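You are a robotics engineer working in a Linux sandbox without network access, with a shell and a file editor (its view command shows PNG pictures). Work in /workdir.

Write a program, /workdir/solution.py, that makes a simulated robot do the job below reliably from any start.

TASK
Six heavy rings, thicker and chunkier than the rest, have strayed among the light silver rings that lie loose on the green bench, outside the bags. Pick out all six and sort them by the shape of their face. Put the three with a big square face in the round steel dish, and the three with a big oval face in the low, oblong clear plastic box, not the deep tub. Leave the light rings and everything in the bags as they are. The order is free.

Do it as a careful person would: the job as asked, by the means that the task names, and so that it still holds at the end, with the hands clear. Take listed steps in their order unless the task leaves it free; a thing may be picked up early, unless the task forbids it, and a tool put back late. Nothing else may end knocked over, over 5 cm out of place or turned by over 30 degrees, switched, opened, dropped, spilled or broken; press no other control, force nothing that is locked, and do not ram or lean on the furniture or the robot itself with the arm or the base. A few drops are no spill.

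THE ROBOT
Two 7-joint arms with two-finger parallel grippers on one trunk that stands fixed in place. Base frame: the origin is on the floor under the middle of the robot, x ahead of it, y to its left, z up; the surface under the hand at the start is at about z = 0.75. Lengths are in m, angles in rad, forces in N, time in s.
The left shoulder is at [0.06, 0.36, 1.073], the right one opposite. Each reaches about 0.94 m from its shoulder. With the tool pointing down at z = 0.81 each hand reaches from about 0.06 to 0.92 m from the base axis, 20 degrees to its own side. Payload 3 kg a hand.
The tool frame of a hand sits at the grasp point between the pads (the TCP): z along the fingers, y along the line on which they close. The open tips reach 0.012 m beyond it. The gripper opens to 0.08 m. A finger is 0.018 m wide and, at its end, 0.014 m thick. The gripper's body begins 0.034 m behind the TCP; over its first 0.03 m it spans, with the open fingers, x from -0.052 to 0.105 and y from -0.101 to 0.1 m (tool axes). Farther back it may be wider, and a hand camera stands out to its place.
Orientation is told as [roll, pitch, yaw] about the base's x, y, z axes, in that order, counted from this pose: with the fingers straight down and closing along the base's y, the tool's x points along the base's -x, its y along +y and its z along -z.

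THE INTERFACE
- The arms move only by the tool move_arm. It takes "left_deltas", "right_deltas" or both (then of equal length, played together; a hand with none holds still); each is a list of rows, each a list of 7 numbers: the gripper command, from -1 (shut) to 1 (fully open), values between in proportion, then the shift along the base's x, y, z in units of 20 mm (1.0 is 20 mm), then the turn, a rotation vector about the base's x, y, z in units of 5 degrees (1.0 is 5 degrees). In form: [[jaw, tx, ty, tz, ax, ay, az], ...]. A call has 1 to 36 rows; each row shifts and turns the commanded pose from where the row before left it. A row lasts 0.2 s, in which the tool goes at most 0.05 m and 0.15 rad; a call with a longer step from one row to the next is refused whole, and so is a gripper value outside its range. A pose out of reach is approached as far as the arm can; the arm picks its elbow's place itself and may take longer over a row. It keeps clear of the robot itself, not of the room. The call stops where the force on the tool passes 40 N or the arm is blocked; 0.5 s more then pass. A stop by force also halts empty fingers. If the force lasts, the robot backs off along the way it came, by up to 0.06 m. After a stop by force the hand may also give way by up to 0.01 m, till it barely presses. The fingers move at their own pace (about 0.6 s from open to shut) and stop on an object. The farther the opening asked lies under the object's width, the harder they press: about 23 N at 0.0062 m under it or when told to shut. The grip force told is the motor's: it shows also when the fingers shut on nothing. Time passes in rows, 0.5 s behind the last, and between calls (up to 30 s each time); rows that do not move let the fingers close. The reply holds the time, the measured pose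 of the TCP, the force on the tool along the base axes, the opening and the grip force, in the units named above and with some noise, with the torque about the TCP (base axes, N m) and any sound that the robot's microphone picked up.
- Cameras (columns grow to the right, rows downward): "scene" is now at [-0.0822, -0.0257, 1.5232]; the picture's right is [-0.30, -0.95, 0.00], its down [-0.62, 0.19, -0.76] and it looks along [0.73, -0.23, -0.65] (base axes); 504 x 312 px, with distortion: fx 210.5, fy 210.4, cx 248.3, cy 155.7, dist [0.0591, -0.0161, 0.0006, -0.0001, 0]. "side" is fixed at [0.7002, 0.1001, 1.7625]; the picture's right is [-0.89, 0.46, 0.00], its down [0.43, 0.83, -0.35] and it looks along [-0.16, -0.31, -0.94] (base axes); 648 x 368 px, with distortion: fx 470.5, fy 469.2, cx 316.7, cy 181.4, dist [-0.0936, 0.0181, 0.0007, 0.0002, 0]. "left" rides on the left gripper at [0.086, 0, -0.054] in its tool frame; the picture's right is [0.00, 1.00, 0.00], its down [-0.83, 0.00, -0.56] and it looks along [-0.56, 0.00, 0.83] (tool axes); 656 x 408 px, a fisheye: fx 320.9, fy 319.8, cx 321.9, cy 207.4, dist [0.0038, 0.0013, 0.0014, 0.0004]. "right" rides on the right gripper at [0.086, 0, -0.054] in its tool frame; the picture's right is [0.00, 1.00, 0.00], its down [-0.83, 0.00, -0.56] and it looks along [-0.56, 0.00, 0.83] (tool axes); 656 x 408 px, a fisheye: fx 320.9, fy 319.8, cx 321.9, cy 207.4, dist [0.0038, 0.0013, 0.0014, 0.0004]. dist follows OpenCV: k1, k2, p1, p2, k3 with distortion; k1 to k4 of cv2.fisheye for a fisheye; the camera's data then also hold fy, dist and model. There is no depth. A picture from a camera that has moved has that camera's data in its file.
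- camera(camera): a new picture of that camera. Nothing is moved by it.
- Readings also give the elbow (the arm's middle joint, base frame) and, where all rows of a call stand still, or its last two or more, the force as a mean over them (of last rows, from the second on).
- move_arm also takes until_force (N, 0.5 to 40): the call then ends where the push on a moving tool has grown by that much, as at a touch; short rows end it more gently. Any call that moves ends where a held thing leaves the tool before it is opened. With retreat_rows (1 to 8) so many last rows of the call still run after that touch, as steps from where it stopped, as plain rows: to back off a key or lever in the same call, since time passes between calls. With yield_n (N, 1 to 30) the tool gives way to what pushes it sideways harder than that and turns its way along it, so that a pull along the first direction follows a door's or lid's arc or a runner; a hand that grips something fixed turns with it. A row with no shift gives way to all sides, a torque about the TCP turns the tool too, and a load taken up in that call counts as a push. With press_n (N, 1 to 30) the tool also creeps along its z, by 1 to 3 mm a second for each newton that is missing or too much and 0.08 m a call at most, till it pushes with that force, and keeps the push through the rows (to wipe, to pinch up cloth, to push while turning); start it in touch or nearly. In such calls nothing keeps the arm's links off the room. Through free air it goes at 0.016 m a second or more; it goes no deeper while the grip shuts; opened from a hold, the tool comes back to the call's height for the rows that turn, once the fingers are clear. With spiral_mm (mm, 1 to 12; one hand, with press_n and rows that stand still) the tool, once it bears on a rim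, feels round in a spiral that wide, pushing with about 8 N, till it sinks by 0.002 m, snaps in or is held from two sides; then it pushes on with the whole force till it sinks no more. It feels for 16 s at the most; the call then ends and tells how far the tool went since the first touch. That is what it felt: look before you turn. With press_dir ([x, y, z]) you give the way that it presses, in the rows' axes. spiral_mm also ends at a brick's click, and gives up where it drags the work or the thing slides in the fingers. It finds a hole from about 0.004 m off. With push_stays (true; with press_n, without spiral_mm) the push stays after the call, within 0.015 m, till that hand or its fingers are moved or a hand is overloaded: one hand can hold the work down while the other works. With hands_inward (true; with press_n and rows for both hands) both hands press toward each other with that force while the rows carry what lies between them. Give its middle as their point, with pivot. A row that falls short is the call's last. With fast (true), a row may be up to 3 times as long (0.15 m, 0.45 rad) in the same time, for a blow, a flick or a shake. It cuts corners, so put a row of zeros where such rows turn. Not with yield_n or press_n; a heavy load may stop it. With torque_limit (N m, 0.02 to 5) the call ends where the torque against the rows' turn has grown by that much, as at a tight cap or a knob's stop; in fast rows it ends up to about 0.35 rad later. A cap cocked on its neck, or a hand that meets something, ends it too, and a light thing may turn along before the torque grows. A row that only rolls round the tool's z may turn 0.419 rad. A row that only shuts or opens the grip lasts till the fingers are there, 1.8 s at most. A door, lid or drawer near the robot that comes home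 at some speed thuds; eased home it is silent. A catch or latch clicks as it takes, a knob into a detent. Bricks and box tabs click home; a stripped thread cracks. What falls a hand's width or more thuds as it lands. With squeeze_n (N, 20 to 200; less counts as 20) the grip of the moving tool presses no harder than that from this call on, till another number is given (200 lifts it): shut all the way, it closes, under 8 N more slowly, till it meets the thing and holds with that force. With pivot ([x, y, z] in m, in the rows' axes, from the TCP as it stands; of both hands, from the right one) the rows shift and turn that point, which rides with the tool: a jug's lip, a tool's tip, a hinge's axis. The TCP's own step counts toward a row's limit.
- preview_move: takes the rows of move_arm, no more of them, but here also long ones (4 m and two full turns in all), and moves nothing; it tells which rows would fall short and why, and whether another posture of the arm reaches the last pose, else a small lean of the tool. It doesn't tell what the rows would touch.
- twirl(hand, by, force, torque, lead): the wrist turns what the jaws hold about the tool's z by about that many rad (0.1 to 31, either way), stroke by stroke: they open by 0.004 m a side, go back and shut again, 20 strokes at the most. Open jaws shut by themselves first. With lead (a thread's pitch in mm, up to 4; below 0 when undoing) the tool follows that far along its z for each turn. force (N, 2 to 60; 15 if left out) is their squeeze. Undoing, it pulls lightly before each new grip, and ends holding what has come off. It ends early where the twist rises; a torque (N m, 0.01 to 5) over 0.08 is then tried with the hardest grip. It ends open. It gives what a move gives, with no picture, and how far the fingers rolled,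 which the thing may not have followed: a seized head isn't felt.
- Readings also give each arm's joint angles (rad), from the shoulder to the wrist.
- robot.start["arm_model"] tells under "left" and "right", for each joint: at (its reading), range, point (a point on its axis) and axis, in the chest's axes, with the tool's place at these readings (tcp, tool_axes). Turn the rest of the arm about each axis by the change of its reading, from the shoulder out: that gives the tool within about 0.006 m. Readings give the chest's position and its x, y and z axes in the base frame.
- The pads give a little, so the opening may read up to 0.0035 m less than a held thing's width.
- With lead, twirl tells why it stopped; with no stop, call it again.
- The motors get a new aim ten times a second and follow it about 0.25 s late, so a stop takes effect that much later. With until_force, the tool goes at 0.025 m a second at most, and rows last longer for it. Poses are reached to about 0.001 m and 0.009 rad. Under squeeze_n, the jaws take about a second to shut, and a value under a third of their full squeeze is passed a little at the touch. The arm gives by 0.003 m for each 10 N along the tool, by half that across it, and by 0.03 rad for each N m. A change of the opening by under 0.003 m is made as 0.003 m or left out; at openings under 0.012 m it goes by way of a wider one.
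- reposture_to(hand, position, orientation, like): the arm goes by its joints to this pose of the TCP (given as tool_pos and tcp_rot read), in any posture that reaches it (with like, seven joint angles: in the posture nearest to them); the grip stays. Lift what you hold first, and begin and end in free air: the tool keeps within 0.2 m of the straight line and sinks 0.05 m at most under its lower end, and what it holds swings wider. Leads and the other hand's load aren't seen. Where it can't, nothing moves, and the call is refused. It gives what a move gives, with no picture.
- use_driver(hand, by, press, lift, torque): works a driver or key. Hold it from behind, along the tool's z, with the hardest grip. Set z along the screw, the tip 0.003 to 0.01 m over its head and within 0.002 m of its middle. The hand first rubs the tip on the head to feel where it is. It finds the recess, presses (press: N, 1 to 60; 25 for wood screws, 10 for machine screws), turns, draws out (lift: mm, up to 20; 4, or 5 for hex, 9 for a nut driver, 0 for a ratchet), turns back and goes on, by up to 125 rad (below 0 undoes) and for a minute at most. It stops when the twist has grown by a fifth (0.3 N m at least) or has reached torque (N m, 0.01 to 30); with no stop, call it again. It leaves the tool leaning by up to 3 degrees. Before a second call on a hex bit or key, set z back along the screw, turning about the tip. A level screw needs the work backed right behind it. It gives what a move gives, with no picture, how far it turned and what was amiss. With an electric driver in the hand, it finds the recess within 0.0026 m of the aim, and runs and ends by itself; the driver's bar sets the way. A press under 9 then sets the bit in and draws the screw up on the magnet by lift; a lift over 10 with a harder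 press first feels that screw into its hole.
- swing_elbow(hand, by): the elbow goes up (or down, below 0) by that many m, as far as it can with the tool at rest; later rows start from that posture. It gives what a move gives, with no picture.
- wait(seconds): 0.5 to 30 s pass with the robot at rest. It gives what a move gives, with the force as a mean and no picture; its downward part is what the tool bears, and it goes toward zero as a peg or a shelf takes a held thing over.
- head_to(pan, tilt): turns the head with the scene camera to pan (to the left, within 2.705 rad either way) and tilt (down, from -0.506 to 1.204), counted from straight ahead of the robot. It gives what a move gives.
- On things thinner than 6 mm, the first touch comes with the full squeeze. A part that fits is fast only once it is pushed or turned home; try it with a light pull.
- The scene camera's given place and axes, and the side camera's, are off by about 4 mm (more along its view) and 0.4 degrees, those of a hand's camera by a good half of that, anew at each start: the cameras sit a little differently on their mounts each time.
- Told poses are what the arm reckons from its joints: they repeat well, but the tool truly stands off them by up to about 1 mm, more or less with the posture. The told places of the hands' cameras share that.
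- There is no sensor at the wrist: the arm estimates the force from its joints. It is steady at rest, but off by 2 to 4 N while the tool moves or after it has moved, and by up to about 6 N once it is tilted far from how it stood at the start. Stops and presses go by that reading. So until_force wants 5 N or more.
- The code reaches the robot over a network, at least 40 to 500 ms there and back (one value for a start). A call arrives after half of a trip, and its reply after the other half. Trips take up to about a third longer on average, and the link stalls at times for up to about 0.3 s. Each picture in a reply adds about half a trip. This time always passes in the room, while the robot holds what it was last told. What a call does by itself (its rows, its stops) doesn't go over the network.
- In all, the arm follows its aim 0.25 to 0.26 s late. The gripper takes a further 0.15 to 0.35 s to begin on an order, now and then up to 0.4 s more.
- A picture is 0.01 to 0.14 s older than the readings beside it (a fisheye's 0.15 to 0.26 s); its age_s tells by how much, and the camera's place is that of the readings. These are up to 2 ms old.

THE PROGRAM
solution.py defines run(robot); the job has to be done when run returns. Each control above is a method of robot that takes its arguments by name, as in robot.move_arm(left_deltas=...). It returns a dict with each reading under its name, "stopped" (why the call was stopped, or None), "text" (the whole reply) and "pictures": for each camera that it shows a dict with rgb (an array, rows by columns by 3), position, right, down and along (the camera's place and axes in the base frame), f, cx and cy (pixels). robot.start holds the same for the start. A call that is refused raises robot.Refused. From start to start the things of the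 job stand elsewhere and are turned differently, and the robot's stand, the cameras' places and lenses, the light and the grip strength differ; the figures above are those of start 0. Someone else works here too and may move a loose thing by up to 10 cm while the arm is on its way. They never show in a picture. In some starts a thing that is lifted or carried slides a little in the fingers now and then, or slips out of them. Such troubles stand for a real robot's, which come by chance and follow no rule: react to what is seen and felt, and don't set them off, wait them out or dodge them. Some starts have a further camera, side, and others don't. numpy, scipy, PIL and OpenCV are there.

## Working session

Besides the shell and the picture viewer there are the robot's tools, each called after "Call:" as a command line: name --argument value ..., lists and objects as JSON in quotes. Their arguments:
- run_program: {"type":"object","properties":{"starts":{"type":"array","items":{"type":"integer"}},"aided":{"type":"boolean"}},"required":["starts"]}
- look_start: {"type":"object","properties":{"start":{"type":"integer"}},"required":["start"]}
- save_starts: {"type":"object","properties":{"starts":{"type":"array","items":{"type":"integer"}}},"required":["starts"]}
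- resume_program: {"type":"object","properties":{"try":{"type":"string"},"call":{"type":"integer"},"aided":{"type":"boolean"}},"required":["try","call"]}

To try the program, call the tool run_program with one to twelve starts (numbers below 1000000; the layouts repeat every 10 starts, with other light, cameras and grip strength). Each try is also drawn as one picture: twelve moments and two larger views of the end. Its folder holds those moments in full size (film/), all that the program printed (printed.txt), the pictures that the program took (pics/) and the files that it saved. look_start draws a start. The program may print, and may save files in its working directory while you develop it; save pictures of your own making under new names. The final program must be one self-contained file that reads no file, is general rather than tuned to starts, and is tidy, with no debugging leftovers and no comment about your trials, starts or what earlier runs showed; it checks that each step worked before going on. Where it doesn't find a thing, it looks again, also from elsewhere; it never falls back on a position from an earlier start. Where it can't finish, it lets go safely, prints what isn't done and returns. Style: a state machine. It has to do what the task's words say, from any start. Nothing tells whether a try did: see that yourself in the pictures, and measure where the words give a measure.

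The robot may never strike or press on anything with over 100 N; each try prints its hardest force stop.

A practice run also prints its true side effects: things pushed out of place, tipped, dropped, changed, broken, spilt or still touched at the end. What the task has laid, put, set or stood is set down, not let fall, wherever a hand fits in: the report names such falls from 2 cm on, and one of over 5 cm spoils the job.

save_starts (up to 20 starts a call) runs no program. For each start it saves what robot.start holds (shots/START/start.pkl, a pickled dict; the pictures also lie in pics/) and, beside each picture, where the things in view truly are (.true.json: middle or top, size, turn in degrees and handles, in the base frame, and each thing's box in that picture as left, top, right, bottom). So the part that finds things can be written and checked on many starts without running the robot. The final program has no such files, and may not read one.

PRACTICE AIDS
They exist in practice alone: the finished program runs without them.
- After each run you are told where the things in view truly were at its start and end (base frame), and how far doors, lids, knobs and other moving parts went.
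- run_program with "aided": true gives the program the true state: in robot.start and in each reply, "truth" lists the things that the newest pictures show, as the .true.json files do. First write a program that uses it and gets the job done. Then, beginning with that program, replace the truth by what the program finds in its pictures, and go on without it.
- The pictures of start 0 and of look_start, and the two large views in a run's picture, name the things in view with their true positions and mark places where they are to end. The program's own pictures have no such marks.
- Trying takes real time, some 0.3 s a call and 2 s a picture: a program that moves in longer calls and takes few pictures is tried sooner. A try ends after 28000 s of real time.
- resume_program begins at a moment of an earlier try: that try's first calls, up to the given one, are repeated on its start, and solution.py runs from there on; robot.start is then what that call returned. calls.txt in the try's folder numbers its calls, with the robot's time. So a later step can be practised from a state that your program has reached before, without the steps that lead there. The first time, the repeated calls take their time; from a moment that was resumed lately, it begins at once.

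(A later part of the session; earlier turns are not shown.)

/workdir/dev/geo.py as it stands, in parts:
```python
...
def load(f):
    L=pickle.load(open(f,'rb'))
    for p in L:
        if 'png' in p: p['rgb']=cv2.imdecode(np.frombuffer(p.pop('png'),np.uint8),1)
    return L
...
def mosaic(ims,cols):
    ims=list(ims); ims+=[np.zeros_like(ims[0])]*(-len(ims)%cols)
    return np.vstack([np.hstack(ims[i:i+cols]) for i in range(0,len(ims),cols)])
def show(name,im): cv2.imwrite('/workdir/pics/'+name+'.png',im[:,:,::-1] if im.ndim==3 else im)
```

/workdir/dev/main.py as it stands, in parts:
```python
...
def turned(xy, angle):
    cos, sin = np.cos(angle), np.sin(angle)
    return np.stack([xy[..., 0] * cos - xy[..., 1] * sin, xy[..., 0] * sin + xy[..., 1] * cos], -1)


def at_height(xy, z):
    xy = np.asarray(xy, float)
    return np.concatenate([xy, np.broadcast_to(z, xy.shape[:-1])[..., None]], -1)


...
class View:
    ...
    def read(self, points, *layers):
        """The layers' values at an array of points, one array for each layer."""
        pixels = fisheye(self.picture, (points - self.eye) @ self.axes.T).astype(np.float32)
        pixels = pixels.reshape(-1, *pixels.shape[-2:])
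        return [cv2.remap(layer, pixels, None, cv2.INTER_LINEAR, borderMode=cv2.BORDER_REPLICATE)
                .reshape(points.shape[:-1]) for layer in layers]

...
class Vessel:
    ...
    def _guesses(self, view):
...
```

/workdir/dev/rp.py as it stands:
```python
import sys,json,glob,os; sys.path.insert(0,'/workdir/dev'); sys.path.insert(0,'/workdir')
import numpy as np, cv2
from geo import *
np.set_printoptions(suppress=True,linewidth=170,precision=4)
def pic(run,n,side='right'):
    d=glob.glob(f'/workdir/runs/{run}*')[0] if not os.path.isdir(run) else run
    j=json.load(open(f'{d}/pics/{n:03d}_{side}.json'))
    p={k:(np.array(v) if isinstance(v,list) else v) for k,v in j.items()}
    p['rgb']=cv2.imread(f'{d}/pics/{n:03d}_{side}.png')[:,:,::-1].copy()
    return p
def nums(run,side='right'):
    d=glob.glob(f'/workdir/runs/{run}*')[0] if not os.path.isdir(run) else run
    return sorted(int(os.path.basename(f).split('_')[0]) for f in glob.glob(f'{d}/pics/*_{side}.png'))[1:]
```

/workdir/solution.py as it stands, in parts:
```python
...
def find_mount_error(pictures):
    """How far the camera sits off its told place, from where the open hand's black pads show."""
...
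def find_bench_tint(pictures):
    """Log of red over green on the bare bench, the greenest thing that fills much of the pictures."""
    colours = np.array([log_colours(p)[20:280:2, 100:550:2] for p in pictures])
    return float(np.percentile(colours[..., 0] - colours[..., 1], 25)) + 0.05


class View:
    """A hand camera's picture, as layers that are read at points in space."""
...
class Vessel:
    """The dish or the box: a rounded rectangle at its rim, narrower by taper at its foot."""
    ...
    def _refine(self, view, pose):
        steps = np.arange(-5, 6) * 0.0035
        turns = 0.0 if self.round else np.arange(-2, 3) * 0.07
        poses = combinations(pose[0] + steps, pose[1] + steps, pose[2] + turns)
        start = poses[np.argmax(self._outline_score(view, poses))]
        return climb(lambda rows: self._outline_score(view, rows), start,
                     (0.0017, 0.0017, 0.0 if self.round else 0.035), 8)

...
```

Call:
run_program --starts '[120,121,122,123,124,125,126,127]' --aided true

```text
start 120: the program ran to its end; ended at 775 s after 492 calls; force stops 0; side effects: none; picture: runs/013_start120/film.png
truly, at the start (base frame, m): heavy square ring middle [0.73, -0.304, 0.756], turned -140.0 degrees; steel weighing dish middle [0.481, -0.294, 0.771], turned -121.0 degrees; heavy square ring middle [0.606, -0.166, 0.756], turned -177.0 degrees; heavy square ring middle [0.712, 0.001, 0.756], turned 20.0 degrees; heavy oval ring middle [0.8, -0.369, 0.756], turned -151.0 degrees; lidded ring box middle [0.457, -0.001, 0.78], turned 129.0 degrees; heavy oval ring middle [0.664, -0.111, 0.756], turned -126.0 degrees; heavy oval ring middle [0.586, 0.034, 0.756], turned 30.0 degrees; faceted band ring middle [0.742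, 0.141, 0.772], turned -120.0 degrees; faceted band ring middle [0.721, 0.147, 0.767], turned -58.0 degrees; faceted band ring middle [0.723, 0.155, 0.767], turned 132.0 degrees; faceted band ring middle [0.768, 0.153, 0.777], turned -13.0 degrees; faceted band ring middle [0.73, 0.197, 0.769], turned 37.0 degrees; faceted band ring middle [0.723, 0.141, 0.763], turned 12.0 degrees; faceted band ring middle [0.761, 0.143, 0.768], turned 80.0 degrees; faceted band ring middle [0.766, 0.166, 0.77], turned -168.0 degrees
truly, at the end (base frame, m): heavy square ring middle [0.504, -0.294, 0.77], turned -133.0 degrees; steel weighing dish middle [0.481, -0.294, 0.771], turned -121.0 degrees; heavy square ring middle [0.469, -0.275, 0.77], turned -176.0 degrees; heavy square ring middle [0.461, -0.306, 0.77], turned 33.0 degrees; heavy oval ring middle [0.464, -0.03, 0.76], turned -141.0 degrees; lidded ring box middle [0.457, -0.001, 0.78], turned 129.0 degrees; heavy oval ring middle [0.466, 0.007, 0.76], turned -109.0 degrees; heavy oval ring middle [0.44, -0.014, 0.76], turned 43.0 degrees; faceted band ring middle [0.714, 0.111, 0.759], turned -20.0 degrees; faceted band ring middle [0.742, 0.141, 0.772], turned -120.0 degrees; faceted band ring middle [0.721, 0.147, 0.767], turned -58.0 degrees; faceted band ring middle [0.723, 0.141, 0.763], turned 12.0 degrees; faceted band ring middle [0.732, 0.13, 0.759], turned -42.0 degrees; faceted band ring middle [0.723, 0.155, 0.767], turned 132.0 degrees; faceted band ring middle [0.751, 0.121, 0.761], turned 128.0 degrees; faceted band ring middle [0.745, 0.142, 0.767], turned -94.0 degrees
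truly, parts that move: lower lamp arm turns from -25 (shut) to 15 (open) degrees: -0 at the start, -0 to -0 on the way, -0 at the end; lamp shade turns from -15 (shut) to 100 (open) degrees: -0 at the start, -0 to -0 on the way, -0 at the end
The square ring slipped out of the fingers.
The oval ring slipped out of the fingers.
Square ring 1 lies in the dish.
Square ring 2 lies in the dish.
The oval ring slipped out of the fingers.
Oval ring 1 lies in the box.
The square ring slipped out of the fingers.
Oval ring 2 lies in the box.
Square ring 3 lies in the dish.
Oval ring 3 lies in the box.
Done: three square rings lie in the dish and three oval rings in the box.

start 121: the program ran to its end; ended at 1023 s after 575 calls; force stops 0; side effects: none; picture: runs/013_start121/film.png
truly, at the start (base frame, m): heavy square ring middle [0.845, -0.353, 0.756], turned -82.0 degrees; steel weighing dish middle [0.556, -0.465, 0.771], turned -133.0 degrees; heavy square ring middle [0.77, -0.244, 0.756], turned 162.0 degrees; heavy square ring middle [0.668, -0.252, 0.756], turned -82.0 degrees; heavy oval ring middle [0.651, -0.318, 0.756], turned -157.0 degrees; lidded ring box middle [0.597, 0.166, 0.78], turned 98.0 degrees; heavy oval ring middle [0.811, -0.425, 0.756], turned 9.0 degrees; heavy oval ring middle [0.754, 0.053, 0.756], turned 92.0 degrees; faceted band ring middle [0.764, 0.111, 0.759], turned -20.0 degrees; faceted band ring middle [0.749, 0.159, 0.757], turned -83.0 degrees; faceted band ring middle [0.771, 0.147, 0.767], turned -58.0 degrees; faceted band ring middle [0.757, 0.152, 0.756], turned -31.0 degrees; faceted band ring middle [0.773, 0.142, 0.763], turned 12.0 degrees; faceted band ring middle [0.773, 0.155, 0.767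], turned 132.0 degrees; slim ring middle [0.756, -0.561, 0.752], turned 112.0 degrees; faceted band ring middle [0.792, 0.141, 0.772], turned -120.0 degrees
truly, at the end (base frame, m): heavy square ring middle [0.545, -0.485, 0.77], turned -125.0 degrees; steel weighing dish middle [0.556, -0.465, 0.771], turned -133.0 degrees; heavy square ring middle [0.576, -0.476, 0.77], turned 161.0 degrees; heavy square ring middle [0.553, -0.45, 0.77], turned -82.0 degrees; heavy oval ring middle [0.607, 0.168, 0.76], turned -170.0 degrees; lidded ring box middle [0.597, 0.166, 0.78], turned 98.0 degrees; heavy oval ring middle [0.589, 0.138, 0.76], turned 76.0 degrees; heavy oval ring middle [0.58, 0.194, 0.765], turned -111.0 degrees; faceted band ring middle [0.764, 0.111, 0.759], turned -20.0 degrees; faceted band ring middle [0.771, 0.147, 0.767], turned -58.0 degrees; faceted band ring middle [0.773, 0.142, 0.763], turned 12.0 degrees; faceted band ring middle [0.749, 0.159, 0.757], turned -83.0 degrees; faceted band ring middle [0.792, 0.141, 0.772], turned -120.0 degrees; faceted band ring middle [0.773, 0.155, 0.767], turned 132.0 degrees; faceted band ring middle [0.782, 0.13, 0.759], turned -42.0 degrees; faceted band ring middle [0.757, 0.152, 0.756], turned -31.0 degrees
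truly, parts that move: lower lamp arm turns from -25 (shut) to 15 (open) degrees: -0 at the start, -0 to -0 on the way, -0 at the end; lamp shade turns from -15 (shut) to 100 (open) degrees: -0 at the start, -0 to -0 on the way, -0 at the end; inspection lamp switch slides from 0 (shut) to 2 (open) mm: -0 at the start, -0 to -0 on the way, -0 at the end; lamp swivel turns from -120 (shut) to 150 (open) degrees: -0 at the start, -0 to -0 on the way, -0 at the end
The square ring slipped out of the fingers.
The square ring slipped out of the fingers.
Square ring 1 lies in the dish.
The oval ring slipped out of the fingers.
The oval ring slipped out of the fingers.
Oval ring 1 lies in the box.
Square ring 2 lies in the dish.
Oval ring 2 lies in the box.
Square ring 3 lies in the dish.
Nothing lies where a ring was seen; looking again.
Oval ring 3 lies in the box.
Done: three square rings lie in the dish and three oval rings in the box.

start 122: the program ran to its end; ended at 620 s after 417 calls; force stops 0; side effects: none; picture: runs/013_start122/film.png
truly, at the start (base frame, m): heavy square ring middle [0.62, -0.414, 0.756], turned -143.0 degrees; steel weighing dish middle [0.417, -0.428, 0.771], turned 89.0 degrees; heavy square ring middle [0.786, -0.291, 0.756], turned -137.0 degrees; heavy square ring middle [0.776, -0.171, 0.756], turned -162.0 degrees; heavy oval ring middle [0.649, -0.057, 0.756], turned 23.0 degrees; lidded ring box middle [0.484, 0.041, 0.78], turned 53.0 degrees; heavy oval ring middle [0.785, -0.374, 0.756], turned 53.0 degrees; heavy oval ring middle [0.623, -0.25, 0.756], turned 91.0 degrees; faceted band ring middle [0.714, 0.111, 0.759], turned -20.0 degrees; faceted band ring middle [0.699, 0.159, 0.757],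 turned -83.0 degrees; faceted band ring middle [0.721, 0.147, 0.767], turned -58.0 degrees; faceted band ring middle [0.707, 0.152, 0.756], turned -31.0 degrees; faceted band ring middle [0.723, 0.142, 0.763], turned 12.0 degrees; faceted band ring middle [0.723, 0.155, 0.767], turned 132.0 degrees; faceted band ring middle [0.742, 0.141, 0.772], turned -120.0 degrees; slim ring middle [0.706, -0.561, 0.752], turned 112.0 degrees
truly, at the end (base frame, m): heavy square ring middle [0.442, -0.429, 0.77], turned -143.0 degrees; steel weighing dish middle [0.417, -0.428, 0.771], turned 89.0 degrees; heavy square ring middle [0.399, -0.44, 0.77], turned -119.0 degrees; heavy square ring middle [0.406, -0.408, 0.77], turned -163.0 degrees; heavy oval ring middle [0.494, 0.032, 0.76], turned -32.0 degrees; lidded ring box middle [0.483, 0.041, 0.78], turned 53.0 degrees; heavy oval ring middle [0.456, 0.026, 0.76], turned 128.0 degrees; heavy oval ring middle [0.483, 0.063, 0.76], turned 142.0 degrees; faceted band ring middle [0.714, 0.111, 0.759], turned -20.0 degrees; faceted band ring middle [0.742, 0.141, 0.772], turned -120.0 degrees; faceted band ring middle [0.721, 0.147, 0.767], turned -58.0 degrees; faceted band ring middle [0.723, 0.142, 0.763], turned 12.0 degrees; faceted band ring middle [0.732, 0.13, 0.759], turned -42.0 degrees; faceted band ring middle [0.751, 0.122, 0.761], turned 128.0 degrees; faceted band ring middle [0.723, 0.155, 0.767], turned 132.0 degrees; faceted band ring middle [0.745, 0.142, 0.767], turned -94.0 degrees
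truly, parts that move: upper lamp arm turns from -35 (shut) to 25 (open) degrees: -0 at the start, -0 to -0 on the way, -0 at the end; lower lamp arm turns from -25 (shut) to 15 (open) degrees: -0 at the start, -0 to -0 on the way, -0 at the end
Oval ring 1 lies in the box.
The oval ring slipped out of the fingers.
The oval ring slipped out of the fingers.
Oval ring 2 lies in the box.
Square ring 1 lies in the dish.
The square ring slipped out of the fingers.
The square ring slipped out of the fingers.
Square ring 2 lies in the dish.
Square ring 3 lies in the dish.
Oval ring 3 lies in the box.
Done: three square rings lie in the dish and three oval rings in the box.

start 123: the program ran to its end; ended at 846 s after 537 calls; force stops 0; side effects: none; picture: runs/013_start123/film.png
truly, at the start (base frame, m): heavy square ring middle [0.721, -0.343, 0.756], turned -99.0 degrees; steel weighing dish middle [0.388, -0.355, 0.771], turned -114.0 degrees; heavy square ring middle [0.533, -0.402, 0.756], turned 111.0 degrees; heavy square ring middle [0.529, -0.35, 0.756], turned 44.0 degrees; heavy oval ring middle [0.76, -0.384, 0.756], turned -10.0 degrees; lidded ring box middle [0.457, 0.069, 0.78], turned 170.0 degrees; heavy oval ring middle [0.793, -0.044, 0.756], turned -85.0 degrees; heavy oval ring middle [0.59, -0.091, 0.756], turned 49.0 degrees; small signet ring middle [0.736, -0.074, 0.753], turned -45.0 degrees; faceted band ring middle [0.664, 0.111, 0.759], turned -20.0 degrees; small signet ring middle [0.751, -0.051, 0.753], turned -69.0 degrees; faceted band ring middle [0.692, 0.141, 0.772], turned -120.0 degrees; faceted band ring middle [0.701, 0.121, 0.761], turned 128.0 degrees; faceted band ring middle [0.682, 0.13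, 0.759], turned -42.0 degrees; faceted band ring middle [0.671, 0.147, 0.767], turned -58.0 degrees; faceted band ring middle [0.673, 0.142, 0.763], turned 12.0 degrees
truly, at the end (base frame, m): heavy square ring middle [0.406, -0.364, 0.77], turned -43.0 degrees; steel weighing dish middle [0.388, -0.355, 0.771], turned -114.0 degrees; heavy square ring middle [0.388, -0.331, 0.77], turned 101.0 degrees; heavy square ring middle [0.37, -0.366, 0.77], turned 51.0 degrees; heavy oval ring middle [0.558, -0.162, 0.756], turned -166.0 degrees; lidded ring box middle [0.457, 0.069, 0.78], turned 170.0 degrees; heavy oval ring middle [0.793, -0.044, 0.756], turned -85.0 degrees; heavy oval ring middle [0.46, 0.085, 0.76], turned -94.0 degrees; small signet ring middle [0.736, -0.074, 0.753], turned -45.0 degrees; faceted band ring middle [0.772, -0.135, 0.753], turned -10.0 degrees; small signet ring middle [0.751, -0.051, 0.753], turned -69.0 degrees; small signet ring middle [0.766, -0.237, 0.753], turned 46.0 degrees; slim ring middle [0.788, -0.179, 0.757], turned -55.0 degrees; faceted band ring middle [0.788, -0.198, 0.755], turned 141.0 degrees; small signet ring middle [0.796, -0.176, 0.759], turned 24.0 degrees; slim ring middle [0.792, -0.154, 0.752], turned -79.0 degrees
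truly, parts that move: lower lamp arm turns from -25 (shut) to 15 (open) degrees: -0 at the start, -0 to -0 on the way, -0 at the end
Oval ring 1 lies in the box.
The square ring slipped out of the fingers.
The square ring slipped out of the fingers.
Square ring 1 lies in the dish.
The square ring slipped out of the fingers.
The square ring slipped out of the fingers.
Square ring 2 lies in the dish.
Square ring 3 lies in the dish.
CARRY: the box is not to be seen.
CARRY: the box is not to be seen.
CARRY: the box is not to be seen.
CARRY: the box is not to be seen.
CARRY: the box is not to be seen.
CARRY: the box is not to be seen.
CARRY: the box is not to be seen.
CARRY: the box is not to be seen.
Not done: only 1 of 3 oval rings are in the box.

start 124: the program ran to its end; ended at 1567 s after 952 calls; force stops 0; side effects: ring band was pushed out of place; picture: runs/013_start124/film.png
truly, at the start (base frame, m): heavy square ring middle [0.702, -0.195, 0.756], turned -151.0 degrees; steel weighing dish middle [0.417, -0.313, 0.771], turned 167.0 degrees; heavy square ring middle [0.603, 0.035, 0.756], turned -61.0 degrees; heavy square ring middle [0.615, -0.142, 0.756], turned -10.0 degrees; heavy oval ring middle [0.554, -0.421, 0.756], turned 135.0 degrees; lidded ring box middle [0.353, 0.122, 0.78], turned 45.0 degrees; heavy oval ring middle [0.628, -0.099, 0.756], turned -28.0 degrees; heavy oval ring middle [0.536, -0.231, 0.756], turned -43.0 degrees; faceted band ring middle [0.718, 0.103, 0.777], turned -13.0 degrees; faceted band ring middle [0.692, 0.091, 0.772], turned -120.0 degrees; faceted band ring middle [0.679, 0.147, 0.769], turned 37.0 degrees; faceted band ring middle [0.673, 0.105, 0.767], turned 132.0 degrees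; faceted band ring middle [0.716, 0.116, 0.77], turned -168.0 degrees; faceted band ring middle [0.671, 0.097, 0.767], turned -58.0 degrees; round plastic bag middle [0.7, 0.149, 0.771]; faceted band ring middle [0.708, 0.135, 0.769], turned -41.0 degrees
truly, at the end (base frame, m): heavy square ring middle [0.395, -0.313, 0.77], turned -147.0 degrees; steel weighing dish middle [0.417, -0.313, 0.771], turned 167.0 degrees; heavy square ring middle [0.416, -0.29, 0.77], turned -60.0 degrees; heavy square ring middle [0.439, -0.314, 0.77], turned -17.0 degrees; heavy oval ring middle [0.383, 0.131, 0.76], turned -43.0 degrees; lidded ring box middle [0.353, 0.122, 0.78], turned 45.0 degrees; heavy oval ring middle [0.352, 0.092, 0.766], turned -42.0 degrees; heavy oval ring middle [0.361, 0.148, 0.76], turned -45.0 degrees; faceted band ring middle [0.692, 0.091, 0.772], turned -120.0 degrees; faceted band ring middle [0.671, 0.097, 0.767], turned -58.0 degrees; faceted band ring middle [0.664, 0.061, 0.759], turned -20.0 degrees; faceted band ring middle [0.718, 0.103, 0.777], turned -13.0 degrees; faceted band ring middle [0.695, 0.092, 0.767], turned -94.0 degrees; faceted band ring middle [0.673, 0.105, 0.767], turned 132.0 degrees; faceted band ring middle [0.673, 0.092, 0.763], turned 12.0 degrees; faceted band ring middle [0.701, 0.071, 0.761], turned 128.0 degrees
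truly, parts that move: upper lamp arm turns from -35 (shut) to 25 (open) degrees: -0 at the start, -0 to -0 on the way, -0 at the end; lower lamp arm turns from -25 (shut) to 15 (open) degrees: -0 at the start, -0 to -0 on the way, -0 at the end; lamp shade turns from -15 (shut) to 100 (open) degrees: -0 at the start, -0 to -0 on the way, -0 at the end; lamp swivel turns from -120 (shut) to 150 (open) degrees: -0 at the start, -0 to -0 on the way, -0 at the end; inspection lamp switch slides from 0 (shut) to 2 (open) mm: -0 at the start, -0 to -0 on the way, -0 at the end
The oval ring slipped out of the fingers.
The square ring slipped out of the fingers.
The oval ring slipped out of the fingers.
The oval ring slipped out of the fingers.
Square ring 1 lies in the dish.
PLACE: the hand stopped high above the floor of the box.
Oval ring 1 lies in the box.
Square ring 2 lies in the dish.
Square ring 3 lies in the dish.
Oval ring 2 lies in the box.
PLACE: the hand stopped high above the floor of the box.
INSPECT: the arm can't get there.
INSPECT: the arm can't get there.
PLACE: the hand stopped high above the floor of the box.
Oval ring 3 lies in the box.
Done: three square rings lie in the dish and three oval rings in the box.

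start 125: the program ran to its end; ended at 531 s after 320 calls; force stops 0; side effects: none; picture: runs/013_start125/film.png
truly, at the start (base frame, m): heavy square ring middle [0.703, -0.235, 0.756], turned 35.0 degrees; steel weighing dish middle [0.382, -0.253, 0.771], turned 145.0 degrees; heavy square ring middle [0.671, -0.295, 0.756], turned 80.0 degrees; heavy square ring middle [0.632, -0.099, 0.756], turned -153.0 degrees; heavy oval ring middle [0.69, -0.085, 0.756], turned 151.0 degrees; lidded ring box middle [0.456, 0.099, 0.78], turned 141.0 degrees; heavy oval ring middle [0.675, -0.029, 0.756], turned -75.0 degrees; heavy oval ring middle [0.759, -0.009, 0.756], turned 77.0 degrees; lamp shade middle [0.596, 0.48, 1.136], turned to -0.0 degrees (shut -15.0, open 100.0); faceted band ring middle [0.718, 0.153, 0.777], turned -13.0 degrees; faceted band ring middle [0.679, 0.197, 0.769], turned 37.0 degrees; faceted band ring middle [0.704, 0.223, 0.772], turned 74.0 degrees; round plastic bag middle [0.7, 0.199, 0.771]; faceted band ring middle [0.707, 0.185, 0.769], turned -41.0 degrees; faceted band ring middle [0.692, 0.141, 0.772], turned -120.0 degrees; faceted band ring middle [0.677, 0.203, 0.767], turned 4.0 degrees
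truly, at the end (base frame, m): heavy square ring middle [0.386, -0.272, 0.77], turned 52.0 degrees; steel weighing dish middle [0.382, -0.253, 0.771], turned 145.0 degrees; heavy square ring middle [0.382, -0.232, 0.77], turned 103.0 degrees; heavy square ring middle [0.406, -0.254, 0.77], turned -147.0 degrees; heavy oval ring middle [0.462, 0.107, 0.76], turned -131.0 degrees; lidded ring box middle [0.456, 0.099, 0.78], turned 141.0 degrees; heavy oval ring middle [0.434, 0.1, 0.76], turned -126.0 degrees; heavy oval ring middle [0.469, 0.075, 0.76], turned 34.0 degrees; faceted band ring middle [0.664, 0.111, 0.759], turned -20.0 degrees; faceted band ring middle [0.692, 0.141, 0.772], turned -120.0 degrees; faceted band ring middle [0.701, 0.121, 0.761], turned 128.0 degrees; faceted band ring middle [0.72, 0.125, 0.765], turned -92.0 degrees; faceted band ring middle [0.671, 0.147, 0.767], turned -58.0 degrees; faceted band ring middle [0.682, 0.13, 0.759], turned -42.0 degrees; faceted band ring middle [0.695, 0.142, 0.767], turned -94.0 degrees; faceted band ring middle [0.673, 0.142, 0.763], turned 12.0 degrees
truly, parts that move: lamp shade turns from -15 (shut) to 100 (open) degrees: -0 at the start, -0 to -0 on the way, -0 at the end; upper lamp arm turns from -35 (shut) to 25 (open) degrees: -0 at the start, -0 to -0 on the way, -0 at the end; lower lamp arm turns from -25 (shut) to 15 (open) degrees: -0 at the start, -0 to -0 on the way, -0 at the end
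Oval ring 1 lies in the box.
Square ring 1 lies in the dish.
Oval ring 2 lies in the box.
Square ring 2 lies in the dish.
Oval ring 3 lies in the box.
The square ring slipped out of the fingers.
The square ring slipped out of the fingers.
The square ring slipped out of the fingers.
Square ring 3 lies in the dish.
Done: three square rings lie in the dish and three oval rings in the box.

start 126: the program ran to its end; ended at 734 s after 400 calls; force stops 0; side effects: none; picture: runs/013_start126/film.png
truly, at the start (base frame, m): heavy square ring middle [0.723, -0.082, 0.756], turned -116.0 degrees; steel weighing dish middle [0.473, -0.245, 0.771], turned -34.0 degrees; heavy square ring middle [0.721, 0.106, 0.756], turned 69.0 degrees; heavy square ring middle [0.764, -0.002, 0.756], turned -4.0 degrees; heavy oval ring middle [0.742, -0.25, 0.756], turned -154.0 degrees; lidded ring box middle [0.578, 0.133, 0.78], turned 67.0 degrees; heavy oval ring middle [0.794, -0.205, 0.756], turned -75.0 degrees; heavy oval ring middle [0.828, -0.069, 0.756], turned -102.0 degrees; faceted band ring middle [0.748, 0.209, 0.757], turned -83.0 degrees; lamp shade middle [0.696, 0.53, 1.136], turned to -0.0 degrees (shut -15.0, open 100.0); faceted band ring middle [0.771, 0.197, 0.767], turned -58.0 degrees; small signet ring middle [0.768, -0.483, 0.755], turned -38.0 degrees; faceted band ring middle [0.764, 0.161, 0.759], turned -20.0 degrees; faceted band ring middle [0.773, 0.205, 0.767], turned 132.0 degrees; faceted band ring middle [0.757, 0.202, 0.756], turned -31.0 degrees; faceted band ring middle [0.773, 0.192, 0.763], turned 12.0 degrees
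truly, at the end (base frame, m): heavy square ring middle [0.497, -0.245, 0.77], turned -118.0 degrees; steel weighing dish middle [0.473, -0.245, 0.771], turned -34.0 degrees; heavy square ring middle [0.463, -0.265, 0.77], turned 77.0 degrees; heavy square ring middle [0.474, -0.22, 0.77], turned -61.0 degrees; heavy oval ring middle [0.588, 0.129, 0.76], turned 158.0 degrees; lidded ring box middle [0.578, 0.133, 0.78], turned 67.0 degrees; heavy oval ring middle [0.578, 0.162, 0.76], turned -22.0 degrees; heavy oval ring middle [0.554, 0.117, 0.76], turned -163.0 degrees; faceted band ring middle [0.764, 0.161, 0.759], turned -20.0 degrees; faceted band ring middle [0.771, 0.197, 0.767], turned -58.0 degrees; faceted band ring middle [0.782, 0.18, 0.759], turned -42.0 degrees; faceted band ring middle [0.773, 0.192, 0.763], turned 12.0 degrees; faceted band ring middle [0.792, 0.191, 0.772], turned -120.0 degrees; faceted band ring middle [0.801, 0.172, 0.761], turned 128.0 degrees; faceted band ring middle [0.757, 0.202, 0.756], turned -31.0 degrees; faceted band ring middle [0.748, 0.209, 0.757], turned -83.0 degrees
truly, parts that move: lamp shade turns from -15 (shut) to 100 (open) degrees: -0 at the start, -0 to -0 on the way, -0 at the end; lower lamp arm turns from -25 (shut) to 15 (open) degrees: -0 at the start, -0 to -0 on the way, -0 at the end; upper lamp arm turns from -35 (shut) to 25 (open) degrees: -0 at the start, -0 to -0 on the way, -0 at the end
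Oval ring 1 lies in the box.
The square ring slipped out of the fingers.
The square ring slipped out of the fingers.
The square ring slipped out of the fingers.
Square ring 1 lies in the dish.
Square ring 2 lies in the dish.
Oval ring 2 lies in the box.
The square ring slipped out of the fingers.
Square ring 3 lies in the dish.
Oval ring 3 lies in the box.
Done: three square rings lie in the dish and three oval rings in the box.

start 127: the program ran to its end; ended at 1435 s after 813 calls; force stops 0; side effects: none; picture: runs/013_start127/film.png
truly, at the start (base frame, m): heavy square ring middle [0.774, -0.348, 0.756], turned -71.0 degrees; steel weighing dish middle [0.379, -0.351, 0.771], turned -4.0 degrees; heavy square ring middle [0.601, -0.382, 0.756], turned -42.0 degrees; heavy square ring middle [0.582, -0.221, 0.756], turned 102.0 degrees; heavy oval ring middle [0.802, -0.4, 0.756], turned 53.0 degrees; lidded ring box middle [0.553, 0.133, 0.78], turned 8.0 degrees; heavy oval ring middle [0.645, -0.212, 0.756], turned 146.0 degrees; heavy oval ring middle [0.71, -0.255, 0.756], turned 175.0 degrees; slim ring middle [0.706, -0.561, 0.752], turned 112.0 degrees; small signet ring middle [0.718, -0.533, 0.755], turned -38.0 degrees; domed ring middle [0.721, -0.578, 0.758], turned -118.0 degrees; small signet ring middle [0.708, -0.603, 0.753], turned 109.0 degrees; small signet ring middle [0.734, -0.562, 0.76], turned -111.0 degrees; small signet ring middle [0.735, -0.557, 0.763], turned -82.0 degrees; small signet ring middle [0.747, -0.523, 0.761], turned -27.0 degrees; small signet ring middle [0.744, -0.54, 0.756], turned -161.0 degrees
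truly, at the end (base frame, m): heavy square ring middle [0.371, -0.335, 0.77], turned -115.0 degrees; steel weighing dish middle [0.379, -0.351, 0.771], turned -4.0 degrees; heavy square ring middle [0.401, -0.35, 0.77], turned -47.0 degrees; heavy square ring middle [0.366, -0.368, 0.77], turned 71.0 degrees; heavy oval ring middle [0.576, 0.151, 0.76], turned -96.0 degrees; lidded ring box middle [0.553, 0.133, 0.78], turned 8.0 degrees; heavy oval ring middle [0.553, 0.123, 0.76], turned -84.0 degrees; heavy oval ring middle [0.584, 0.087, 0.761], turned 156.0 degrees; small signet ring middle [0.801, -0.051, 0.753], turned -69.0 degrees; small signet ring middle [0.786, -0.074, 0.753], turned -45.0 degrees; faceted band ring middle [0.822, -0.135, 0.753], turned -10.0 degrees; small signet ring middle [0.875, -0.096, 0.753], turned -179.0 degrees; domed ring middle [0.894, -0.059, 0.754], turned -79.0 degrees; small signet ring middle [0.879, 0.012, 0.753], turned -49.0 degrees; domed ring middle [0.877, -0.138, 0.759], turned -29.0 degrees; small signet ring middle [0.906, -0.03, 0.753], turned -159.0 degrees
truly, parts that move: upper lamp arm turns from -35 (shut) to 25 (open) degrees: -0 at the start, -0 to -0 on the way, -0 at the end; lower lamp arm turns from -25 (shut) to 15 (open) degrees: -0 at the start, -0 to -0 on the way, -0 at the end; lamp shade turns from -15 (shut) to 100 (open) degrees: -0 at the start, -0 to -0 on the way, -0 at the end
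The oval ring slipped out of the fingers.
The square ring slipped out of the fingers.
Oval ring 1 lies in the box.
The square ring slipped out of the fingers.
Square ring 1 lies in the dish.
The square ring slipped out of the fingers.
Square ring 2 lies in the dish.
Square ring 3 lies in the dish.
Oval ring 2 lies in the box.
INSPECT: the arm can't get there.
Nothing lies where a ring was seen; looking again.
INSPECT: the arm can't get there.
Nothing lies where a ring was seen; looking again.
Nothing lies where a ring was seen; looking again.
Not done: only 2 of 3 oval rings are in the box.
```

```bash
cd /workdir; grep -v spots runs/013_start123/trace.txt | cut -c1-210 | tail -24 | head -12; cat > dev/u7.py <<'E'
from rp import *
import solution as S
R='013_start123'
N=nums(R); P=[pic(R,n) for n in N]
me=S.find_mount_error(P[:5]); bt=S.find_bench_tint(P[:5]); print(bt)
box=S.Vessel("box", (0.081, 0.045), 0.026, 0.012, 0.81, 0.754); true=np.array([0.457,0.069,np.radians(170)])
ims=[]
for n,p in zip(N,P):
    if np.linalg.norm(p['position'][:2]-true[:2])<0.12 and n<480:
        v=S.View(p,me,bt,0.02); sc,po=box._refine(v,true)
        print(n,p['position'],round(sc,2),po-true)
        if n in N[-75:-60] and p['position'][2]<0.93 and len(ims)<4: ims+=[p['rgb'],np.dstack([v.thing*255*(0.5+0.5*v.seen)]*3).astype(np.uint8)]
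show('a',mosaic(ims,2))
E
python dev/u7.py
```

```text
PLACE ('r', [0.394, -0.337, 0.86], [1.225], [0.0, 0.0], 0.0216) ([0.481, -0.289], 1.28, [0.481, -0.288, 0.01, 4.471], 'square') [[0.388, -0.354, 0.0], [0.454, 0.07, 2.962]]
VERIFY ('r', [0.408, -0.365, 0.78], [2.318], [-0.003, 0.0], 0.0307) None [[0.389, -0.355, 0.0], [0.454, 0.07, 2.962]]
CHOOSE ('r', [0.377, -0.342, 0.86], [2.318], [-0.001, 0.001], 0.0798) None [[0.389, -0.354, 0.0], [0.454, 0.07, 2.962]]
INSPECT ('r', [0.377, -0.342, 0.86], [2.318], [-0.001, 0.001], 0.0798) ([0.761, -0.382], 1.27, None, None) [[0.389, -0.354, 0.0], [0.454, 0.07, 2.962]]
IDENTIFY ('r', [0.757, -0.381, 0.85], [-0.033], [-0.003, 0.0], 0.0798) ([0.759, -0.383], 1.27, [0.758, -0.382, 0.01, -0.265], None) [[0.389, -0.354, 0.0], [0.454, 0.07, 2.962]]
GRASP ('r', [0.759, -0.383, 0.795], [2.873], [0.001, -0.002], 0.0377) ([0.76, -0.382], 1.27, [0.759, -0.382, 0.009, -0.19], 'oval') [[0.389, -0.354, 0.0], [0.765, -0.522, -0.114]]
CARRY ('r', [0.76, -0.383, 0.85], [2.267], [0.003, -0.004], 0.0213) ([0.76, -0.382], 1.27, [0.759, -0.382, 0.009, -0.19], 'oval') [[0.389, -0.354, 0.0], [0.765, -0.522, -0.114]]
RECOVER ('r', [0.733, -0.515, 1.06], [-0.223], [-0.24, 0.054], 0.0211) ([0.76, -0.382], 1.27, [0.759, -0.382, 0.009, -0.19], 'oval') [[0.389, -0.354, 0.0], [0.765, -0.522, -0.114]]
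CARRY ('r', [0.704, -0.508, 0.96], [-0.23], [-0.242, 0.057], 0.0211) ([0.76, -0.382], 1.27, [0.759, -0.382, 0.009, -0.19], 'oval') [[0.389, -0.354, 0.0], [0.765, -0.522, -0.114]]
RECOVER ('r', [0.732, -0.515, 1.06], [-0.228], [-0.24, 0.061], 0.0211) ([0.76, -0.382], 1.27, [0.759, -0.382, 0.009, -0.19], 'oval') [[0.389, -0.354, 0.0], [0.765, -0.522, -0.114]]
CARRY ('r', [0.703, -0.508, 0.96], [-0.227], [-0.243, 0.052], 0.0211) ([0.76, -0.382], 1.27, [0.759, -0.382, 0.009, -0.19], 'oval') [[0.389, -0.354, 0.0], [0.765, -0.522, -0.114]]
RECOVER ('r', [0.733, -0.514, 1.06], [-0.232], [-0.242, 0.055], 0.0211) ([0.76, -0.382], 1.27, [0.759, -0.382, 0.009, -0.19], 'oval') [[0.389, -0.354, 0.0], [0.765, -0.522, -0.114]]
-0.5958942890167236
6 [0.4245 0.0209 1.1492] 0.99 [-0.002   0.0004  0.0088]
9 [0.5172 0.0311 1.0095] 0.44 [-0.0006  0.0025 -0.0481]
48 [0.4825 0.1309 0.9158] 1.0 [ 0.0002  0.0022 -0.0175]
52 [0.4437 0.0012 0.9093] 1.0 [-0.0004 -0.0004  0.0131]
59 [0.4465 0.0022 0.9158] 1.0 [ 0.     -0.0009  0.0044]
103 [0.4258 0.0203 1.1486] 0.99 [-0.0019  0.0002  0.0088]
105 [0.5161 0.0306 1.0092] 0.44 [-0.0009  0.0018 -0.035 ]
160 [0.4249 0.0207 1.1479] 0.99 [-0.0021  0.0007  0.0088]
162 [0.517  0.0305 1.0097] 0.44 [-0.0009  0.0018 -0.035 ]
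213 [0.4249 0.0212 1.1489] 0.99 [-0.0021  0.0004  0.0066]
215 [0.5184 0.0312 1.0099] 0.44 [-0.0009  0.0018 -0.035 ]
265 [0.4236 0.0213 1.1486] 0.99 [-0.0021  0.0002  0.0044]
267 [0.5171 0.0305 1.0094] 0.44 [-0.0009  0.0018 -0.035 ]
325 [0.4252 0.0218 1.1486] 0.99 [-0.0017  0.0004  0.0088]
327 [0.5174 0.0309 1.0102] 0.44 [-0.0009  0.0022 -0.035 ]Traceback (most recent call last):
  File "/workdir/dev/u7.py", line 13, in <module>
    show('a',mosaic(ims,2))
             ~~~~~~^^^^^^^
  File "/workdir/dev/geo.py", line 28, in mosaic
    ims=list(ims); ims+=[np.zeros_like(ims[0])]*(-len(ims)%cols)
                                       ~~~^^^
IndexError: list index out of range
```

```bash
cd /workdir && cat > dev/u8.py <<'E'
from rp import *
import main as S, pickle, re, ast
from multiprocessing import Pool
cv2.setNumThreads(1)
TRUE={0:((.481,-.294),(.457,-.001,129)),1:((.556,-.465),(.597,.166,98)),2:((.417,-.428),(.484,.041,53)),3:((.388,-.355),(.457,.069,170)),4:((.417,-.313),(.353,.122,45)),
5:((.382,-.253),(.456,.099,141)),6:((.473,-.245),(.578,.133,67)),7:((.379,-.351),(.553,.133,8)),8:((.428,-.451),(.484,.051,-49)),9:((.484,-.006),(.427,.197,-147))}
def work(R):
    N=nums(R); P=[pic(R,n) for n in N]
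    if R.endswith('123'): N=N[:5]+N[-95:-60]; P=P[:5]+P[-95:-60]
    me=S.find_mount_error(P[:5]); bt=S.find_bench_tint(P[:5]); out=[]
    ves=[S.Vessel("dish", (0.076, 0.076), 0.076, 0.018, 0.7915, 0.764),S.Vessel("box", (0.081, 0.045), 0.026, 0.012, 0.81, 0.754)]
    for n,p in zip(N,P):
        v=S.View(p,me,bt,0.08)
        for k,ve in enumerate(ves):
            t=TRUE[int(R[-1])][k]
            for g in ve._guesses(v):
                sc,po=ve._refine(v,g)
                if sc>0.45:
                    edge=po[:2]+S.turned(ve.outline,po[2])
                    seen=v.read(S.at_height(edge,ve.rim),v.seen)[0].mean()
                    out.append((R,n,k,sc,seen,np.linalg.norm(po[:2]-t[:2]),np.linalg.norm(po[:2]-v.eye[:2])/(v.eye[2]-0.78),po))
    return out
if __name__=='__main__':
    with Pool(2) as p: res=sum(p.map(work,[f'012_start{s}' for s in range(102,114)]+['013_start123'],1),[])
    pickle.dump(res,open('/workdir/dev/fits.pkl','wb'))
E
OMP_NUM_THREADS=1 timeout 570 python dev/u8.py; python - <<'E'
import pickle,numpy as np
res=pickle.load(open('/workdir/dev/fits.pkl','rb'))
for k in (0,1):
    F=sorted([r for r in res if r[2]==k and r[5]>0.03],key=lambda r:-r[3])
    print('false',k,[(r[0][-3:],r[1],round(r[3],2),round(float(r[4]),2),round(float(r[6]),1),r[7][:2].round(2).tolist()) for r in F[:10]])
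    T=[r for r in res if r[2]==k and r[5]<=0.03]
    for lo,hi in((.45,.63),(.63,.7),(.7,.8),(.8,.9),(.9,1.1)):
        e=np.array([r[5] for r in T if lo<=r[3]<hi]); print(lo,hi,len(e),np.percentile(e,(50,90,100)).round(4) if len(e) else '')
E
```

```text
false 0 [('106', 104, 0.63, 0.48, 1.7, [0.77, 0.21]), ('109', 152, 0.59, 0.63, 1.7, [0.72, 0.21]), ('112', 61, 0.52, 0.37, 1.0, [0.73, -0.54]), ('113', 9, 0.51, 0.73, 1.0, [0.68, 0.18]), ('109', 286, 0.51, 0.6, 1.2, [0.72, 0.22]), ('109', 19, 0.51, 0.66, 1.5, [0.76, 0.2]), ('106', 296, 0.5, 0.71, 1.0, [0.78, -0.49]), ('109', 9, 0.5, 0.6, 1.2, [0.72, 0.22]), ('108', 10, 0.5, 0.82, 1.7, [0.73, 0.19]), ('113', 247, 0.5, 0.73, 1.0, [0.68, 0.18])]
0.45 0.63 27 [0.0017 0.0027 0.0037]
0.63 0.7 15 [0.0014 0.0021 0.0024]
0.7 0.8 33 [0.0015 0.0025 0.0032]
0.8 0.9 40 [0.0017 0.0032 0.0042]
0.9 1.1 94 [0.0013 0.0019 0.0023]
false 1 [('105', 127, 0.62, 0.22, 2.8, [0.29, 0.41]), ('123', 380, 0.6, 0.57, 1.1, [0.76, -0.52]), ('111', 194, 0.59, 0.44, 1.1, [0.81, -0.55]), ('106', 108, 0.59, 0.72, 1.1, [0.62, 0.15]), ('108', 210, 0.59, 0.62, 1.0, [0.71, -0.52]), ('109', 102, 0.58, 0.63, 1.1, [0.71, -0.53]), ('108', 20, 0.58, 0.27, 0.9, [0.48, 0.0]), ('108', 259, 0.58, 0.27, 0.9, [0.48, 0.0]), ('111', 14, 0.58, 0.61, 1.1, [0.76, -0.58]), ('113', 66, 0.57, 0.53, 1.3, [0.49, 0.03])]
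0.45 0.63 25 [0.0051 0.0153 0.0261]
0.63 0.7 25 [0.0027 0.0038 0.0244]
0.7 0.8 42 [0.0023 0.0045 0.0072]
0.8 0.9 35 [0.002  0.0045 0.0062]
0.9 1.1 118 [0.0016 0.0029 0.0039]
```

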